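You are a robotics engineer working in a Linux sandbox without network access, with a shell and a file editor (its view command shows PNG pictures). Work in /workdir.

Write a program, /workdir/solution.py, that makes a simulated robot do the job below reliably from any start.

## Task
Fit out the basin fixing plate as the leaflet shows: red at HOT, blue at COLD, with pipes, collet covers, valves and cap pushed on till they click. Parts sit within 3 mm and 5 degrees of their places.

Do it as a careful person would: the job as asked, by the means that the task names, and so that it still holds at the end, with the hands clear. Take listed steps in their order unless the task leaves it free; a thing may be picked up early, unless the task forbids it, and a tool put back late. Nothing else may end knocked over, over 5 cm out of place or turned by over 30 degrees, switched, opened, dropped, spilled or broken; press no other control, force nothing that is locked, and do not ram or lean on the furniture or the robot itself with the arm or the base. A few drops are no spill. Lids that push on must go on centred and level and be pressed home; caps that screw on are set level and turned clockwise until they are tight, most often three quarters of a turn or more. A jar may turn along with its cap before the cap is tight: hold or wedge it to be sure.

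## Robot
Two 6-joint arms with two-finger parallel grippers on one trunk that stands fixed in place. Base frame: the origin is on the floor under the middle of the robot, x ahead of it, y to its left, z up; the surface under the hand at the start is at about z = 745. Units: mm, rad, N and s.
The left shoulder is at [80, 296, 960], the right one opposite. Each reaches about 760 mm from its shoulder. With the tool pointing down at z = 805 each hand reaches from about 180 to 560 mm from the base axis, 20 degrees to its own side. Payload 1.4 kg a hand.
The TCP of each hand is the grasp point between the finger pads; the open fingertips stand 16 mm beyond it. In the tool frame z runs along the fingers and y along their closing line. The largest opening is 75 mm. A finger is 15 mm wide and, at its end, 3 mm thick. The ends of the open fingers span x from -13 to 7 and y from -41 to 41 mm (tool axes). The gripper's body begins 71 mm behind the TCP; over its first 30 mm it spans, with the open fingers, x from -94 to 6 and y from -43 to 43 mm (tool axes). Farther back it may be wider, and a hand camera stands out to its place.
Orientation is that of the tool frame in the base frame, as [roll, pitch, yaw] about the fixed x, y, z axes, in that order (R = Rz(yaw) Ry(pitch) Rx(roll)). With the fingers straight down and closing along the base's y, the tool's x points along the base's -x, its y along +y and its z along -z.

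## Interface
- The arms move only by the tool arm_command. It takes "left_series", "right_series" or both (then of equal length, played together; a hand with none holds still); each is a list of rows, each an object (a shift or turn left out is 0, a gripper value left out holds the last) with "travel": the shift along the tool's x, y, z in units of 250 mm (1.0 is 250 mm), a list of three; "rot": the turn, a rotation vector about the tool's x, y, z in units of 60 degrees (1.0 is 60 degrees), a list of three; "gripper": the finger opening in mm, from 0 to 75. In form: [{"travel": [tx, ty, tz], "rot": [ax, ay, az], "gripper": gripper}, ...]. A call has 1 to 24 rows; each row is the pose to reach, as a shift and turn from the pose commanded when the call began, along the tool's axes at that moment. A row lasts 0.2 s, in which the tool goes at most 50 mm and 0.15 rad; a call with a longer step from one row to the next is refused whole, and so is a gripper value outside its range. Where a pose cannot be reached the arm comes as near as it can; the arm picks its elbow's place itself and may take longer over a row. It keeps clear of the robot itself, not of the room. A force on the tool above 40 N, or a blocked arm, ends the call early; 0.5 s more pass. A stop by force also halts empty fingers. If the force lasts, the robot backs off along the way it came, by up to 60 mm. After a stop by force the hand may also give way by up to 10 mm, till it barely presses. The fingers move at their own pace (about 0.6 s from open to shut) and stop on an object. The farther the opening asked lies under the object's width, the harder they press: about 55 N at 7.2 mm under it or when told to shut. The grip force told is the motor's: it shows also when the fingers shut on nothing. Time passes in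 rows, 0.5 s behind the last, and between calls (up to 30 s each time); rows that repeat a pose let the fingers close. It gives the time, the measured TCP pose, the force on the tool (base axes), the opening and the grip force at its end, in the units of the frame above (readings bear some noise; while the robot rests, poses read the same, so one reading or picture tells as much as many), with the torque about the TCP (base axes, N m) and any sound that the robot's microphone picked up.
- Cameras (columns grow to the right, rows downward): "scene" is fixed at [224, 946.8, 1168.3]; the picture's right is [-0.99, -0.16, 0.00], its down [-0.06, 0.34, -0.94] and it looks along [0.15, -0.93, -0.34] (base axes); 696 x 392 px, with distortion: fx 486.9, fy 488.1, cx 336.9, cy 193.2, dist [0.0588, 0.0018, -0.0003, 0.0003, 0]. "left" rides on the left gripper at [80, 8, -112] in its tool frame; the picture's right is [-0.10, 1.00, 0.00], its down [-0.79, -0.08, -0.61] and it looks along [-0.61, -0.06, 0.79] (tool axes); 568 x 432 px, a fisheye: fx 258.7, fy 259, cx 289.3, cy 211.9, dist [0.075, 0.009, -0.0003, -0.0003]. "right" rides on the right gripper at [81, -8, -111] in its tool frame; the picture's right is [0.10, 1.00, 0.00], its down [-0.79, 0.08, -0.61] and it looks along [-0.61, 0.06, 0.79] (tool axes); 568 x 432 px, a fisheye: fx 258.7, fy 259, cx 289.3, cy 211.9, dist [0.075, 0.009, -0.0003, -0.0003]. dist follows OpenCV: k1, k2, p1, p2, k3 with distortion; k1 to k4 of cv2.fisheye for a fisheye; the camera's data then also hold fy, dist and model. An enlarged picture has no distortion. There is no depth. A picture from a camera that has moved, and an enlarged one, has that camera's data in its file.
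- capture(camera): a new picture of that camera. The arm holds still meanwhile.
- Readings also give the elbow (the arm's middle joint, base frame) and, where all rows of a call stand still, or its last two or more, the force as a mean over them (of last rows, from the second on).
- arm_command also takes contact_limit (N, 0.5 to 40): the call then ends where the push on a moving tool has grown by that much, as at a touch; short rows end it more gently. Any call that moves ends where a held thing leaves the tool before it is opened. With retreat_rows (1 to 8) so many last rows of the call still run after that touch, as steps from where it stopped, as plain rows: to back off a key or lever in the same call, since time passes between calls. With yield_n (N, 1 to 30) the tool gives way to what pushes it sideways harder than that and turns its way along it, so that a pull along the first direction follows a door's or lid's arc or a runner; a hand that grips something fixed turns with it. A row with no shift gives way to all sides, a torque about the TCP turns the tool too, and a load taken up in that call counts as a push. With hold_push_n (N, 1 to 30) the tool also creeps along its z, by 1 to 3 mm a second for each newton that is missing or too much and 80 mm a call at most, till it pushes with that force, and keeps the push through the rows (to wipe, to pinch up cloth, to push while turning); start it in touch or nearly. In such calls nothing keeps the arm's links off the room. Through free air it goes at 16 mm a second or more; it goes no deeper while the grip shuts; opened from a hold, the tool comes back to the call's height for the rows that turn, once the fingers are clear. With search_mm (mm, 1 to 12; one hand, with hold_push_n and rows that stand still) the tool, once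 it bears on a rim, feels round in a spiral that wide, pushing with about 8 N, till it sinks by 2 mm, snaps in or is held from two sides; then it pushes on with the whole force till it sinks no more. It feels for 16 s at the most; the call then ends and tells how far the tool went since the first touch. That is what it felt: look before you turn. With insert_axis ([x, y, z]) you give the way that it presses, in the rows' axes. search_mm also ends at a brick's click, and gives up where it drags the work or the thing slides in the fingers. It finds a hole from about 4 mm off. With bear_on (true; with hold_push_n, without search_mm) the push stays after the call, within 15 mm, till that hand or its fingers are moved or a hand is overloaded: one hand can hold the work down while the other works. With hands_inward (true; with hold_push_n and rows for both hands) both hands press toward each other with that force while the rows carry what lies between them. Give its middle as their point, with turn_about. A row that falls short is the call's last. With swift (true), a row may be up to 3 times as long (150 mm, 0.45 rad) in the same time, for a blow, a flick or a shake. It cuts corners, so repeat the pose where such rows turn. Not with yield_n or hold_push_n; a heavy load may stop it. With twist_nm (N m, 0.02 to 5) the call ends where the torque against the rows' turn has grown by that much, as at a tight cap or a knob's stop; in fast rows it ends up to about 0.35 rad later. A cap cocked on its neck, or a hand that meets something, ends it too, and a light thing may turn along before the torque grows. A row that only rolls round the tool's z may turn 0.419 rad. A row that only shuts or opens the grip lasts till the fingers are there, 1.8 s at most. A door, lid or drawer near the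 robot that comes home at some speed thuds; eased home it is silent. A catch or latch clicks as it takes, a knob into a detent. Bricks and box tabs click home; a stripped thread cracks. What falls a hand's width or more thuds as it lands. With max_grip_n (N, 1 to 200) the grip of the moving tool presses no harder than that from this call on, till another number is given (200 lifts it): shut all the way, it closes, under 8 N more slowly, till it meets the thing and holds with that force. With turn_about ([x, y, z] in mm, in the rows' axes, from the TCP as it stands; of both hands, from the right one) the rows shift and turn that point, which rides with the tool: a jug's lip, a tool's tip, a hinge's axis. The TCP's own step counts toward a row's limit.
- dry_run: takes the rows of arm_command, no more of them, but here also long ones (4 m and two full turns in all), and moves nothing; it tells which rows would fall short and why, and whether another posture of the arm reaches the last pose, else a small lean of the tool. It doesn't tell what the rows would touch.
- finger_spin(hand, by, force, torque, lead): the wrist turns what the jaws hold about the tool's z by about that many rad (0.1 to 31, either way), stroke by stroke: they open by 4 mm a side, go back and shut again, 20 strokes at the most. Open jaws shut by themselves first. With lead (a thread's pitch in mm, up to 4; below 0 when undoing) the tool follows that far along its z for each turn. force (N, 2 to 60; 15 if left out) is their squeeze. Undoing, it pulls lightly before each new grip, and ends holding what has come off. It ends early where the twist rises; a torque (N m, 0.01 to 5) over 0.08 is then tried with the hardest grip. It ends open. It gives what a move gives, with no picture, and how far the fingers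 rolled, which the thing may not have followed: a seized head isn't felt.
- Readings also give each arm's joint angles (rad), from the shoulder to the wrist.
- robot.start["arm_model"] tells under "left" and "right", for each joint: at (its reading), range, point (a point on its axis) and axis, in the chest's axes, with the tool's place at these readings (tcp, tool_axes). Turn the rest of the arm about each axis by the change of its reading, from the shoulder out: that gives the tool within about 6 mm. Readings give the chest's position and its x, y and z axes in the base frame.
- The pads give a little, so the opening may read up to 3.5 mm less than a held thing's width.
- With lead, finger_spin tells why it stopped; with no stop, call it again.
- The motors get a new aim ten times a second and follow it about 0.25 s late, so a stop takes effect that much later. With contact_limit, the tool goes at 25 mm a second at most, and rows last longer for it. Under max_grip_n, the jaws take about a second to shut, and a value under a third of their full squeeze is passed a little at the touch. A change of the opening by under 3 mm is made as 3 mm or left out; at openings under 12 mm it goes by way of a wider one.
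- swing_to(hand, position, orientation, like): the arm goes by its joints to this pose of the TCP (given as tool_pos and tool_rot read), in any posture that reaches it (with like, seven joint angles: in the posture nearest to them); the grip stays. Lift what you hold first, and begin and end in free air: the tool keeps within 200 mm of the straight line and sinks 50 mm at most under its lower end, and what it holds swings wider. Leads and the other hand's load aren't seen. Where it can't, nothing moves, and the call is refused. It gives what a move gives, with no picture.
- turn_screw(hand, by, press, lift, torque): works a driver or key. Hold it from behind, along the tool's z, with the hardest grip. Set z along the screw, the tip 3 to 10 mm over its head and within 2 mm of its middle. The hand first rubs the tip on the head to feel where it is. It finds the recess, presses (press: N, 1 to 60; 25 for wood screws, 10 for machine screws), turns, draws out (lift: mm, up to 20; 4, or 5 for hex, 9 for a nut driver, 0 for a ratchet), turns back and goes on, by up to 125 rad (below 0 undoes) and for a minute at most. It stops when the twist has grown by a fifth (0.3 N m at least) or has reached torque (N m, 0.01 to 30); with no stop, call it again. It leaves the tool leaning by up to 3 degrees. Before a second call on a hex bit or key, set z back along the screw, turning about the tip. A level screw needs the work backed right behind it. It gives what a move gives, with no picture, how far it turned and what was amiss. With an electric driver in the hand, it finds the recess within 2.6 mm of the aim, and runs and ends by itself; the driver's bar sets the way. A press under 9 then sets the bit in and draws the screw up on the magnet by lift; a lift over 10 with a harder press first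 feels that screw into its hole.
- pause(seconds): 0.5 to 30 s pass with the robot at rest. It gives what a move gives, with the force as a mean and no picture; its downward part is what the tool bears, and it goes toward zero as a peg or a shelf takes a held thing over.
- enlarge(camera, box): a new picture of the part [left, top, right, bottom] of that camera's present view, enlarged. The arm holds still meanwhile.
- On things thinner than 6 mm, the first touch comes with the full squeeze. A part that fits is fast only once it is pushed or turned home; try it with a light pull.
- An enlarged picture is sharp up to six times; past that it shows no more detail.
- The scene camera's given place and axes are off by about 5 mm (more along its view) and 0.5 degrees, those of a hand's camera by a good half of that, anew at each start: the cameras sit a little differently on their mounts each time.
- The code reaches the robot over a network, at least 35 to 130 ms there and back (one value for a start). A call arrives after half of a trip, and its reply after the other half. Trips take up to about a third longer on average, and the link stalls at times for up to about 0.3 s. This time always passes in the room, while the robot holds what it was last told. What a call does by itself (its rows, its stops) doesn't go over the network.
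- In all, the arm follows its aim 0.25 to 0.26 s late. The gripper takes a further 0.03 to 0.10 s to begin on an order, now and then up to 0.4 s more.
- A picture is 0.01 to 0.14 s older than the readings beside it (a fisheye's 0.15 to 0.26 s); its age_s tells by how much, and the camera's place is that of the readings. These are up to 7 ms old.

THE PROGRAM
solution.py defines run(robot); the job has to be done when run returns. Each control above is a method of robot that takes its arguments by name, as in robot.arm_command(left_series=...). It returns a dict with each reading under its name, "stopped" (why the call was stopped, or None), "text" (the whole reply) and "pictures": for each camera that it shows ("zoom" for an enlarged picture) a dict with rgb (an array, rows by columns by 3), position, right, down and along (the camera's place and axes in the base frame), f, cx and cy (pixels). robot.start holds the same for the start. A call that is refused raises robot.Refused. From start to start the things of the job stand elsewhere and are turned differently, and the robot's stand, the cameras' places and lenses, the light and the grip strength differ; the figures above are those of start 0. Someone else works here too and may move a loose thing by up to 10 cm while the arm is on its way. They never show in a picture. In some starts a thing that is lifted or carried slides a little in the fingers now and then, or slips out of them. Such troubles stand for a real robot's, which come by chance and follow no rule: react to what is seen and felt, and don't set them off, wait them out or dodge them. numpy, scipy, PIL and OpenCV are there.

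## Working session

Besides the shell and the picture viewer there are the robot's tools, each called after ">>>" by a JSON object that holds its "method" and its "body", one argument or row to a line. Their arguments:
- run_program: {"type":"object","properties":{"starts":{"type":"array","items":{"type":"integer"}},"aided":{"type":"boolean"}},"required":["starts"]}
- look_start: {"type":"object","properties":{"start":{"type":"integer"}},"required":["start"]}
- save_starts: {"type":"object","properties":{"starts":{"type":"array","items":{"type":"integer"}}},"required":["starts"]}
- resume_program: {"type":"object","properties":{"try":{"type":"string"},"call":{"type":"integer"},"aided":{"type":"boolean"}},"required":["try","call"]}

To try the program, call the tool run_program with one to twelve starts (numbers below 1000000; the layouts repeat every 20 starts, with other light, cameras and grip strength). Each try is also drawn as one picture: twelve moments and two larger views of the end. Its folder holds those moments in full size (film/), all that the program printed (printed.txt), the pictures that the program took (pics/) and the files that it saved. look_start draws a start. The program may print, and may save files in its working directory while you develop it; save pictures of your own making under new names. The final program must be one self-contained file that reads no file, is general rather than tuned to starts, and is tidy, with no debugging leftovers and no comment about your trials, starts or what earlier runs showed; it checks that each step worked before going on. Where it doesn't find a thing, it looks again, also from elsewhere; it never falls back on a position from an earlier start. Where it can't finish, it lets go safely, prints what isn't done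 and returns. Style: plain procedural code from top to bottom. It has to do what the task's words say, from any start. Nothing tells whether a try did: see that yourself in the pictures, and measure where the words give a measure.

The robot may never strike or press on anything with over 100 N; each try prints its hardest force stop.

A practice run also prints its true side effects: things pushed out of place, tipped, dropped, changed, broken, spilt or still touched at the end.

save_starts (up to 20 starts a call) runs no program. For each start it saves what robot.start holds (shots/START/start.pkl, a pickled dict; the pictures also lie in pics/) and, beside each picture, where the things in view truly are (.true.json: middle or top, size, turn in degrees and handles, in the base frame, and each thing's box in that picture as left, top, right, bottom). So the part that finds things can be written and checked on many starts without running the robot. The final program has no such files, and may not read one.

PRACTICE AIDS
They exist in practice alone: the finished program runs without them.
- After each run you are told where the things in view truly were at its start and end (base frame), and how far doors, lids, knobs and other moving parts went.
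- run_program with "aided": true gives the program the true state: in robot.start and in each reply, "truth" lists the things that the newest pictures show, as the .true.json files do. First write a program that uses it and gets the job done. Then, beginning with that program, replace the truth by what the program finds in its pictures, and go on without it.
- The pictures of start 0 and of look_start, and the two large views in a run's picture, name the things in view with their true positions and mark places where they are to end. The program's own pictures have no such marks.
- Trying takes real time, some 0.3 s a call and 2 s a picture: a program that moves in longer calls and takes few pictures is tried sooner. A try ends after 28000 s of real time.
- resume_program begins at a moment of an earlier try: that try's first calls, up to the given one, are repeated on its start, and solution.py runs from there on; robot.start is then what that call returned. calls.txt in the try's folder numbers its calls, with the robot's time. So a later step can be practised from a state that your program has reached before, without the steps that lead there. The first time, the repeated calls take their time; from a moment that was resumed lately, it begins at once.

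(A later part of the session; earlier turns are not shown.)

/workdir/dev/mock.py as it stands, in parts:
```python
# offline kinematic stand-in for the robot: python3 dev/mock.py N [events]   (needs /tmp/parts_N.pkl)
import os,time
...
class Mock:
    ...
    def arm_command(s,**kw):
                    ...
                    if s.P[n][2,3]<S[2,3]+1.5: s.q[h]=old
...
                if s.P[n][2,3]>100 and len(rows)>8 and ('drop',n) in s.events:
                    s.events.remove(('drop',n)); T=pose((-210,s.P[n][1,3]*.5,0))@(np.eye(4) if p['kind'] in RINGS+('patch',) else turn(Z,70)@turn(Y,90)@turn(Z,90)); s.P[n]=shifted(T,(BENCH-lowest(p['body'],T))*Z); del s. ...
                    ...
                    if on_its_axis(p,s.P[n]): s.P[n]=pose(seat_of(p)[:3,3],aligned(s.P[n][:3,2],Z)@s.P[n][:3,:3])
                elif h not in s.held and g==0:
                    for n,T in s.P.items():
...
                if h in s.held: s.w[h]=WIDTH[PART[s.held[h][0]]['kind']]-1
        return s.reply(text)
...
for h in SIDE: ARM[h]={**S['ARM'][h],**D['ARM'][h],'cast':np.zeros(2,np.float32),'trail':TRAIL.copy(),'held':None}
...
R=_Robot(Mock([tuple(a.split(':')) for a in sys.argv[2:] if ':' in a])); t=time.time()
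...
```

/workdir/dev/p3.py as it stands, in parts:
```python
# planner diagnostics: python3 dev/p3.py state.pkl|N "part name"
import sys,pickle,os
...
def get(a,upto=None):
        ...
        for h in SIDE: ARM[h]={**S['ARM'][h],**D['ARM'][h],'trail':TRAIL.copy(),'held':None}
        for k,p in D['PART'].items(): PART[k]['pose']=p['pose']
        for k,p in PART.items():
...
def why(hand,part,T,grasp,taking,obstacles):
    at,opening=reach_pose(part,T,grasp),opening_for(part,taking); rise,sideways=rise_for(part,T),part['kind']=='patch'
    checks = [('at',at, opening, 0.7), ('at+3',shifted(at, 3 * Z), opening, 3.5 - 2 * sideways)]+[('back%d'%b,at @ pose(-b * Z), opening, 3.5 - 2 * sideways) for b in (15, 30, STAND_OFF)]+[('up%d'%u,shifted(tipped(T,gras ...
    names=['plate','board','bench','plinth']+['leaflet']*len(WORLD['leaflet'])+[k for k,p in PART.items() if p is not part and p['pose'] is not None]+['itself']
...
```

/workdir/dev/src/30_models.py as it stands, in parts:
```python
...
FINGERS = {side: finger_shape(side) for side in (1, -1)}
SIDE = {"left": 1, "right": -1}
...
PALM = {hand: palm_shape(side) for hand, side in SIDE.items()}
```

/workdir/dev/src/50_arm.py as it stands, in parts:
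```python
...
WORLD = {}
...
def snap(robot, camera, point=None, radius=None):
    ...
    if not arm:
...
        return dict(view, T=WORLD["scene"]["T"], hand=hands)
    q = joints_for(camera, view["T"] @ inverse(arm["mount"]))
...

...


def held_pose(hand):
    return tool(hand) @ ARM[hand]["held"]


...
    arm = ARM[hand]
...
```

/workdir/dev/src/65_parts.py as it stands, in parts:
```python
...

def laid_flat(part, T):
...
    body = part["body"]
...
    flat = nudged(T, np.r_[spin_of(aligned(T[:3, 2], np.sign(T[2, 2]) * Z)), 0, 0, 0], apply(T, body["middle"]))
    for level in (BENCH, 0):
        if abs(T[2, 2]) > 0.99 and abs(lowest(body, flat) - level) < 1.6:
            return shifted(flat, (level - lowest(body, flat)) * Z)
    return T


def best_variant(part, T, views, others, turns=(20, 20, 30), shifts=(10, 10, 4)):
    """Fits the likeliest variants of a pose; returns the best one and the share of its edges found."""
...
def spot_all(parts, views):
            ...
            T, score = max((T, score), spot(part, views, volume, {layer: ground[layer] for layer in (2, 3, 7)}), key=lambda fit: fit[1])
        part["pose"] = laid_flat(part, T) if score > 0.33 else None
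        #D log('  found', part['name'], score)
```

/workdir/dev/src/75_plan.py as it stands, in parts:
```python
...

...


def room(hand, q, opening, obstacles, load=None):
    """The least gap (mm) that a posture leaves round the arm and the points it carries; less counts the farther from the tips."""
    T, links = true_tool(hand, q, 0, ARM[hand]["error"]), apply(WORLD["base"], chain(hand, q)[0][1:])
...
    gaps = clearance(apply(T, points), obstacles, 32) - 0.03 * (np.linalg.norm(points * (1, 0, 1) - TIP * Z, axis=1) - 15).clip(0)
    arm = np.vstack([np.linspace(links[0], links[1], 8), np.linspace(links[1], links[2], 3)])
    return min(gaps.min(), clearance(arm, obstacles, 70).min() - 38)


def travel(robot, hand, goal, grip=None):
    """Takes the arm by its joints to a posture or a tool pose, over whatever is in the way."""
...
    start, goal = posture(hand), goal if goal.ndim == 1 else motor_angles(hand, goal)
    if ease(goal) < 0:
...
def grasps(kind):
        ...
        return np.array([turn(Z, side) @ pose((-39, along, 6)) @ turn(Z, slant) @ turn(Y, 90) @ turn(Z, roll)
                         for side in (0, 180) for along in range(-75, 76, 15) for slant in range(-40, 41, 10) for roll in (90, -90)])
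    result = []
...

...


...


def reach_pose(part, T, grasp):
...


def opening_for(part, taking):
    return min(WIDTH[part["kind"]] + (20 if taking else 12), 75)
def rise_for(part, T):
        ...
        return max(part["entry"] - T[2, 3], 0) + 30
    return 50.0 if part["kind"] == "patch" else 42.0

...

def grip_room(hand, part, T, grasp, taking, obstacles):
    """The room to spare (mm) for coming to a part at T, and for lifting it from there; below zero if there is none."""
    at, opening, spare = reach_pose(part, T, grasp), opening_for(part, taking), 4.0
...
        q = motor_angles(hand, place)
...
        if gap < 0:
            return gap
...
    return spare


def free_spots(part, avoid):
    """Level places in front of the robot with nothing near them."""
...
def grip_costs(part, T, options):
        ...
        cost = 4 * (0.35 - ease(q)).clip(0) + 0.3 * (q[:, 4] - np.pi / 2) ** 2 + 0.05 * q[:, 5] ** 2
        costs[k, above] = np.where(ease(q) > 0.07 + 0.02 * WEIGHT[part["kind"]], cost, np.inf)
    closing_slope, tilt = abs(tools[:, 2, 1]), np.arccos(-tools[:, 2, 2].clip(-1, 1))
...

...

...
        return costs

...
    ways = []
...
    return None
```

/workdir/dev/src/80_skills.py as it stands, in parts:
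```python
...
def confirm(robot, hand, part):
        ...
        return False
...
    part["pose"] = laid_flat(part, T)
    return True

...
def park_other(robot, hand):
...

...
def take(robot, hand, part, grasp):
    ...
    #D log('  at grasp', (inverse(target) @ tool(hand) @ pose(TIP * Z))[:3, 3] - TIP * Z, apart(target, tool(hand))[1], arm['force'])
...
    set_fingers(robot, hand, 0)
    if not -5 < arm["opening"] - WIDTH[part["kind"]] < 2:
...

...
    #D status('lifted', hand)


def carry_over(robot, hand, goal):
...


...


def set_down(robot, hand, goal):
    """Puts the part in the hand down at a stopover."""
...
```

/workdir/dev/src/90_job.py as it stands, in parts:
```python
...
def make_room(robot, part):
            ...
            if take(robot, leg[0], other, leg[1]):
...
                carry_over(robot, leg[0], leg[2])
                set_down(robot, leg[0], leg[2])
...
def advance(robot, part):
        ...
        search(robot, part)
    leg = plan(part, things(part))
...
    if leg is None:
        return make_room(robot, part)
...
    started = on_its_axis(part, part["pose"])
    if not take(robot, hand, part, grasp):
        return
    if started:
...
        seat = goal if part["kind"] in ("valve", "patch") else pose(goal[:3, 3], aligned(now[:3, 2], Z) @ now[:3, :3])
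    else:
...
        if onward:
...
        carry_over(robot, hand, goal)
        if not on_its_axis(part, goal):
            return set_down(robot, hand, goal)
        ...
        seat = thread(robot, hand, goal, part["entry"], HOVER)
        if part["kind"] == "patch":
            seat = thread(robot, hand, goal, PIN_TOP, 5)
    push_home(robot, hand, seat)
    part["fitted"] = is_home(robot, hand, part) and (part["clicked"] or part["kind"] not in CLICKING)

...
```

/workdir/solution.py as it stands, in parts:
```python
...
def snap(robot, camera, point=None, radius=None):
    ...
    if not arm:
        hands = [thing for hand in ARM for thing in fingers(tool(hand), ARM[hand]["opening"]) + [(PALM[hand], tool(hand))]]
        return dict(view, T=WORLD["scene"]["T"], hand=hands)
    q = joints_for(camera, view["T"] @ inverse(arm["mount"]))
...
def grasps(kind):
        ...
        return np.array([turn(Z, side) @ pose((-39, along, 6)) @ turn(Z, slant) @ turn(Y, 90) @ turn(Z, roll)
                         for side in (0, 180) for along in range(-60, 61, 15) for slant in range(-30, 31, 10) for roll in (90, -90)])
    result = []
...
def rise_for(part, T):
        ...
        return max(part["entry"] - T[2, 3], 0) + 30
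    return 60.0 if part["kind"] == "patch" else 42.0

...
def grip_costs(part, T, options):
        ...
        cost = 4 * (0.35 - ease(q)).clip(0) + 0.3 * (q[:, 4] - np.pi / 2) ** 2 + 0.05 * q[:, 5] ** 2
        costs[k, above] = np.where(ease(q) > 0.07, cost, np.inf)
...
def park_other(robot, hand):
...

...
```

```bash
cd /workdir
python3 - <<'E'
p='dev/src/75_plan.py'; s=open(p).read()
old=s[s.index("def room(hand"):s.index("def travel(")]
new='''def hand_skin(hand, opening):
    return np.vstack([FINGER_SKIN[side] + side * opening / 2 * Y for side in (1, -1)] + [PALM_SKIN[hand]])


def room(hand, q, opening, obstacles, load=None):
    """The least gap (mm) that a posture leaves round the arm and the points it carries; less counts the farther from the tips."""
    T, links = true_tool(hand, q, 0, ARM[hand]["error"]), apply(WORLD["base"], chain(hand, q)[0][1:])
    points = hand_skin(hand, opening) if load is None else np.vstack([hand_skin(hand, opening), load])
    gaps = clearance(apply(T, points), obstacles, 32) - 0.03 * (np.linalg.norm(points * (1, 0, 1) - TIP * Z, axis=1) - 15).clip(0)
    arm = np.vstack([np.linspace(links[0], links[1], 8), np.linspace(links[1], links[2], 3)])
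    return min(gaps.min(), clearance(arm, obstacles, 70).min() - 38)


'''
s=s.replace(old,new)
s=s.replace("    arm, obstacles = ARM[hand], things()\n    start, goal","    arm, obstacles = ARM[hand], things() + hand_and_load(OTHER[hand])\n    start, goal")
s=s.replace("for along in range(-60, 61, 15) for slant in range(-30, 31, 10)","for along in range(-75, 76, 15) for slant in range(-40, 41, 10)")
old=s[s.index("def reach_pose("):s.index("def opening_for(")]
new='''def is_low_patch(part, T):
    return part["kind"] == "patch" and T[2, 3] < BLOCK_TOP - 10


def tipped(T, grasp, edge):
    """The patch at T with its gripped side turned up about the near (-1) or the far (1) lower edge."""
    side = -np.sign(grasp[0, 3])
    return T @ pose(45 * edge * side * X) @ turn(Y, side * PATCH_PITCH) @ pose(-45 * edge * side * X)


def reach_pose(part, T, grasp):
    """The tool's pose for taking a part at T. For a low patch it is pitched, with the lower finger just under the edge."""
    return tipped(T, grasp, -1) @ pose(7 * Z) @ grasp if is_low_patch(part, T) else T @ grasp


'''
s=s.replace(old,new)
old=s[s.index("def grip_room("):s.index("def free_spots(")]
new='''def grip_room(hand, part, T, grasp, taking, obstacles):
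    """The room to spare (mm) for coming to a part at T, and for lifting it from there; below zero if there is none."""
    at, opening, spare = reach_pose(part, T, grasp), opening_for(part, taking), 4.0
    shut = tipped(T, grasp, 1) @ grasp if is_low_patch(part, T) else at
    itself, margin = ([], 1.5) if part["kind"] == "patch" else ([(part["body"], T)], 3.5)
    coming = [(at, 0.7), (shifted(at, 3 * Z), margin)] + [(at @ pose(-back * Z), margin) for back in (15, 30, STAND_OFF)]
    checks = [(place, wanted, opening, itself) for place, wanted in coming]
    checks += [(shifted(shut, share * rise_for(part, T) * Z), 3.5, WIDTH[part["kind"]], []) for share in (0.33, 0.66, 1)]
    for k, (place, wanted, width, more) in enumerate(checks):
        q = motor_angles(hand, place)
        gap = room(hand, q, width, obstacles + more) - wanted if ease(q) > 0.04 else -1
        if gap < 0:
            return gap
        spare = min(spare, gap) if 0 < k < len(coming) else spare
    return spare


'''
s=s.replace(old,new)
s=s.replace("return 60.0 if part[\"kind\"] == \"patch\" else 42.0","return 50.0 if part[\"kind\"] == \"patch\" else 42.0")
s=s.replace("costs[k, above] = np.where(ease(q) > 0.07, cost, np.inf)","costs[k, above] = np.where(ease(q) > 0.07 + 0.02 * WEIGHT[part[\"kind\"]], cost, np.inf)")
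s+='''

def plan_handover(part, obstacles):
    """A way for the patch from one hand to the other: hand, grasp, the place in the air, the other's grasp and the seat."""
    options = grasps("patch")
    off_centre = (options[:, 1, 3] / 90) ** 2 + options[:, 1, 2] ** 2
    seats = [seat_of(part) @ turn(Z, yaw) for yaw in (0, 180)]

    def usable(T, taking):
        costs = grip_costs(part, T, options) + off_centre
        for h, g in np.argwhere(np.isfinite(costs)):
            spare = grip_room(list(SIDE)[h], part, T, options[g], taking, obstacles)
            costs[h, g] += np.inf if spare < 0 else 0.3 * (4 - spare)
        return costs

    taking, placing = usable(part["pose"], True), np.array([usable(seat, False) for seat in seats])
    places = [WORLD["base"] @ pose((x, y, 1010)) @ turn(Z, yaw) for x in (500, 550) for y in (-80, 0, 80) for yaw in range(0, 360, 30)]
    holding = np.array([grip_costs(part, T, options) for T in places])
    ways = []
    for h, hand in enumerate(SIDE):
        first, second = (np.flatnonzero(np.isfinite(costs)) for costs in (taking[h], placing[:, 1 - h].min(0)))
        air = holding[:, h, first, None] + holding[:, 1 - h, None, second]
        total = air.min(0) + taking[h, first, None] + placing[:, 1 - h, second].min(0)
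        ways += [(total[a, b], hand, first[a], second[b], air[:, a, b].argmin()) for a, b in np.argwhere(np.isfinite(total))]
    for _, hand, first, second, place in sorted(ways):
        other, T = OTHER[hand], places[place]
        if all(clearance(apply(options[second] @ pose(-coming * Z), hand_skin(other, 50)),
                         hand_shapes(hand, options[first] @ pose(-leaving * Z), 50)).min() > 15
               for coming, leaving in ((0, 0), (STAND_OFF, 0), (0, STAND_OFF))):
            if min(grip_room(who, part, T, options[g], True, obstacles) for who, g in ((hand, first), (other, second))) >= 0:
                #D log('handover plan', _, hand, options[first][:3, 3], options[first][:3, 2], options[second][:3, 3], options[second][:3, 2], show(T), heading(T[:3, 0]))
                return hand, options[first], T, options[second], seats[placing[:, list(SIDE).index(other), second].argmin()]
    return None
'''
open(p,'w').write(s)

p='dev/src/30_models.py'; s=open(p).read()
s=s.replace('SIDE = {"left": 1, "right": -1}\n','SIDE = {"left": 1, "right": -1}\nOTHER = {"left": "right", "right": "left"}\n'); open(p,'w').write(s)

p='dev/src/50_arm.py'; s=open(p).read()
s=s.replace('''        hands = [thing for hand in ARM for thing in fingers(tool(hand), ARM[hand]["opening"]) + [(PALM[hand], tool(hand))]]
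        return dict(view, T=WORLD["scene"]["T"], hand=hands)''','''        hands = [thing for hand in ARM for thing in hand_shapes(hand, tool(hand), ARM[hand]["opening"])]
        return dict(view, T=WORLD["scene"]["T"], hand=hands)''')
s+='''

def hand_shapes(hand, T, opening):
    return fingers(T, opening) + [(PALM[hand], T)]


def held_pose(hand):
    return tool(hand) @ ARM[hand]["held"]


def hand_and_load(hand):
    arm = ARM[hand]
    return hand_shapes(hand, tool(hand), arm["opening"]) + ([(arm["part"]["body"], held_pose(hand))] if arm["part"] else [])
'''
open(p,'w').write(s)

p='dev/src/65_parts.py'; s=open(p).read()
old=s[s.index("def laid_flat("):s.index("def best_variant(")]
new='''def laid_flat(part, T):
    """T made level and set down, if it nearly is so on the bench or the board. A lying pipe is rolled till its x points down."""
    body = part["body"]
    if part["kind"] in ("pipe", "waste") and abs(T[2, 2]) < 0.7:
        return T @ turn(Z, heading(-T[2, :2]))
    flat = nudged(T, np.r_[spin_of(aligned(T[:3, 2], np.sign(T[2, 2]) * Z)), 0, 0, 0], apply(T, body["middle"]))
    for level in (BENCH, 0):
        if abs(T[2, 2]) > 0.99 and abs(lowest(body, flat) - level) < 1.6:
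            return shifted(flat, (level - lowest(body, flat)) * Z)
    return T


'''
s=s.replace(old,new); open(p,'w').write(s)

p='dev/src/80_skills.py'; s=open(p).read()
s=s.replace('''def held_pose(hand):
    return tool(hand) @ ARM[hand]["held"]


''','')
s=s.replace('''    part["pose"] = laid_flat(part, T)
    return True''','''    if part["kind"] not in ("valve", "patch"):
        T = pose(T[:3, 3], aligned(part["pose"][:3, 2], T[:3, 2]) @ part["pose"][:3, :3])
    part["pose"] = laid_flat(part, T)
    return True''')
s=s.replace('''    for other in SIDE:
        if other != hand and abs(posture(other) - PARKED).max() > 0.15:
            travel(robot, other, PARKED)''','''    if abs(posture(OTHER[hand]) - PARKED).max() > 0.15:
        travel(robot, OTHER[hand], PARKED)''')
s=s.replace('''    if part["kind"] == "patch":
        set_fingers(robot, hand, 20)
        glide(robot, hand, shifted(tool(hand), 22 * Z), pace=4, grip=12, free=False)
''','''    if is_low_patch(part, part["pose"]):
        glide(robot, hand, tipped(part["pose"], grasp, 1) @ grasp, pace=3, free=False)
        held = inverse(grasp)
''')
s=s.replace('''def set_down(robot''','''def hand_over(robot, hand, grasp):
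    """The other hand takes the patch from this one."""
    giver, other = ARM[hand], OTHER[hand]
    part = giver["part"]
    find_in_hand(hand, look_twice(robot, hand, apply(held_pose(hand), part["body"]["middle"]), part["body"]["radius"] + 15))
    target = held_pose(hand) @ grasp
    travel(robot, other, target @ pose(-STAND_OFF * Z), grip=50)
    glide(robot, other, target, pace=5)
    settle(robot, other, target, target[:3, 3], 2, 2, 1.5, tries=5)
    held = inverse(tool(other)) @ held_pose(hand)
    set_fingers(robot, other, 0)
    #D log('  second grip', ARM[other]['opening'], (inverse(target) @ tool(other))[:3, 3], ARM[other]['force'])
    if not -5 < ARM[other]["opening"] - WIDTH["patch"] < 2:
        let_go(robot, other, 50)
        raise Trouble("the second hand missed the patch")
    ARM[other].update(part=part, held=as_gripped(part, held), load=giver["load"])
    giver.update(part=None, held=None, load=0.0)
    follow(robot, other, [posture(other)], free=False)
    follow(robot, hand, [posture(hand)], grip=50, free=False)
    let_go(robot, hand, 50)
    #D status('handed', other)
    park_other(robot, other)


def set_down(robot''')
old=s[s.index("def carry_over("):s.index("def hand_over(")]
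new='''def lift(robot, hand):
    glide(robot, hand, shifted(tool(hand), rise_for(ARM[hand]["part"], held_pose(hand)) * Z), pace=6, free=False)
    #D status('lifted', hand)


def carry_over(robot, hand, goal):
    """Brings the part in the hand above its goal."""
    travel(robot, hand, shifted(goal, rise_for(ARM[hand]["part"], goal) * Z) @ inverse(ARM[hand]["held"]))


'''
s=s.replace(old,new)
open(p,'w').write(s)

p='dev/src/90_job.py'; s=open(p).read()
s=s.replace('''                carry_over(robot, leg[0], leg[2])''','''                lift(robot, leg[0])
                carry_over(robot, leg[0], leg[2])''')
old=s[s.index("    leg = plan(part, things(part))\n    if leg is None:\n        return make_room"):s.index("        if not on_its_axis(part, goal):")]
new='''    leg = plan(part, things(part))
    if leg is None and part["kind"] == "patch":
        leg = plan_handover(part, things(part))
    if leg is None:
        return make_room(robot, part)
    hand, grasp, goal, *onward = leg
    started = on_its_axis(part, part["pose"])
    if not take(robot, hand, part, grasp):
        return
    if started:
        now = held_pose(hand)
        seat = goal if part["kind"] in ("valve", "patch") else pose(goal[:3, 3], aligned(now[:3, 2], Z) @ now[:3, :3])
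    else:
        lift(robot, hand)
        if onward:
            travel(robot, hand, goal @ inverse(ARM[hand]["held"]))
            hand_over(robot, hand, onward[0])
            hand, goal = OTHER[hand], onward[1]
        carry_over(robot, hand, goal)
'''
s=s.replace(old,new); open(p,'w').write(s)

p='dev/p3.py'; s=open(p).read()
s=s.replace("[('up%d'%u,shifted(at, u * Z)","[('up%d'%u,shifted(tipped(T,grasp,1)@grasp if is_low_patch(part,T) else at, u * Z)"); open(p,'w').write(s)
p='dev/mock.py'; s=open(p).read()
old=s[s.index("                elif h not in s.held and g==0:"):s.index("                if h in s.held: s.w[h]")]
new='''                elif h not in s.held and g==0:
                    for n,T in s.P.items():
                        if n=='patch' and T[2,3]<50: T=tipped(T,inverse(T)@s.tool(h),1)
                        if clearance(apply(s.tool(h),[(0,0,12),(0,0,8),(0,0,-2)]),[(PART[n]['body'],T)]).min()<1 and (ARM[h]['opening']>WIDTH[PART[n]['kind']]-1) and n==CURRENT[0]:
                            s.held[h]=n,as_gripped(PART[n],inverse(s.tool(h))@T)
                    if h in s.held: n=s.held[h][0]
'''
s=s.replace(old,new)
s=s.replace("s.P[n]=s.tool(h)@H\n","s.P[n]=s.tool(h)@H if len(s.held)<2 else s.P[n]\n")
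s=s.replace("for k,p in D['PART'].items(): PART[k]['pose']=p['pose']","for k,p in D['PART'].items(): PART[k]['pose']=laid_flat(PART[k],p['pose'])")
open(p,'w').write(s)
E
python3 dev/p4.py | awk '/==/{print} /roll/{print} /\|/{print}' | head -52
```

```text
== plate 530 120
 roll 90   rows: along -75..75; cols slant -50..50;  seat | start
 roll 90   rows: along -75..75; cols slant -50..50;  seat | start
    -75 ......ppp.. | bbbbppppppp
    -60 .......pp.. | bbbbbbppppp
    -45 .......#p.. | .##bbbbpppp
    -30 ........p.. | ..##bbbpppp
    -15 ........pp. | ..##bbbpppp
      0 ........pp. | ..###bbpppp
     15 .........p. | ..####bbppp
     30 ........... | ...####bppp
     45 .........p. | ...####bbpp
     60 .........p. | ...####bbpp
     75 ........... | ...bbbbbbbp
 roll -90   rows: along -75..75; cols slant -50..50;  seat | start
 roll -90   rows: along -75..75; cols slant -50..50;  seat | start
    -75 ........... | bbbbbbppppp
    -60 ........... | bbbb##ppppp
    -45 ........... | bbbb###pppp
    -30 ........... | bbbb###pppp
    -15 ........... | bbbb###pppp
      0 ........... | bbbb####ppp
     15 ........... | bbbb####ppb
     30 ........... | bbbb#####pb
     45 ........... | bbbb######b
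     60 ........... | .bbbbbbbbbb
     75 ........... | .bbbbbbbbbb
== plate 530 20
 roll 90   rows: along -75..75; cols slant -50..50;  seat | start
 roll 90   rows: along -75..75; cols slant -50..50;  seat | start
    -75 ....##pp... | bbbbppppppp
    -60 .....##p... | bbbbbbppppp
    -45 .....###p.. | b##bbbbpppp
    -30 .....###p.. | b###bbbpppp
    -15 ......##p.. | b###bbbpppp
      0 ......##p.. | b####bbpppp
     15 .......#... | b#####bbppp
     30 .......##.. | b######bppp
     45 .......##.. | .######bbpp
     60 .......##.. | .######bbpp
     75 ........#.. | .bbbbbbbbbp
 roll -90   rows: along -75..75; cols slant -50..50;  seat | start
 roll -90   rows: along -75..75; cols slant -50..50;  seat | start
    -75 .......#... | bbbbbbpppp.
    -60 .......#... | bbbb##ppppp
    -45 .......#... | bbbb###pppp
    -30 ........... | bbbb###pppp
    -15 ........... | bbbb###pppp
      0 ........... | bbbb####ppp
     15 ........... | bbbb####ppb
     30 ........... | bbbb#####pb
     45 ........... | bbbb######b
```

```bash
cd /workdir; wc -l dev/src/*; ls runs | tail -5
```

```text
   11 dev/src/00_head.py
   75 dev/src/10_poses.py
  120 dev/src/20_mesh.py
  109 dev/src/30_models.py
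   41 dev/src/35_kit.py
  138 dev/src/40_fit.py
  296 dev/src/50_arm.py
  117 dev/src/55_calibrate.py
  120 dev/src/60_find.py
  156 dev/src/65_parts.py
   52 dev/src/70_survey.py
  251 dev/src/75_plan.py
  303 dev/src/80_skills.py
   73 dev/src/90_job.py
 1862 total
015_start0
016_start0
017_start0
018_start0
019_start0
```

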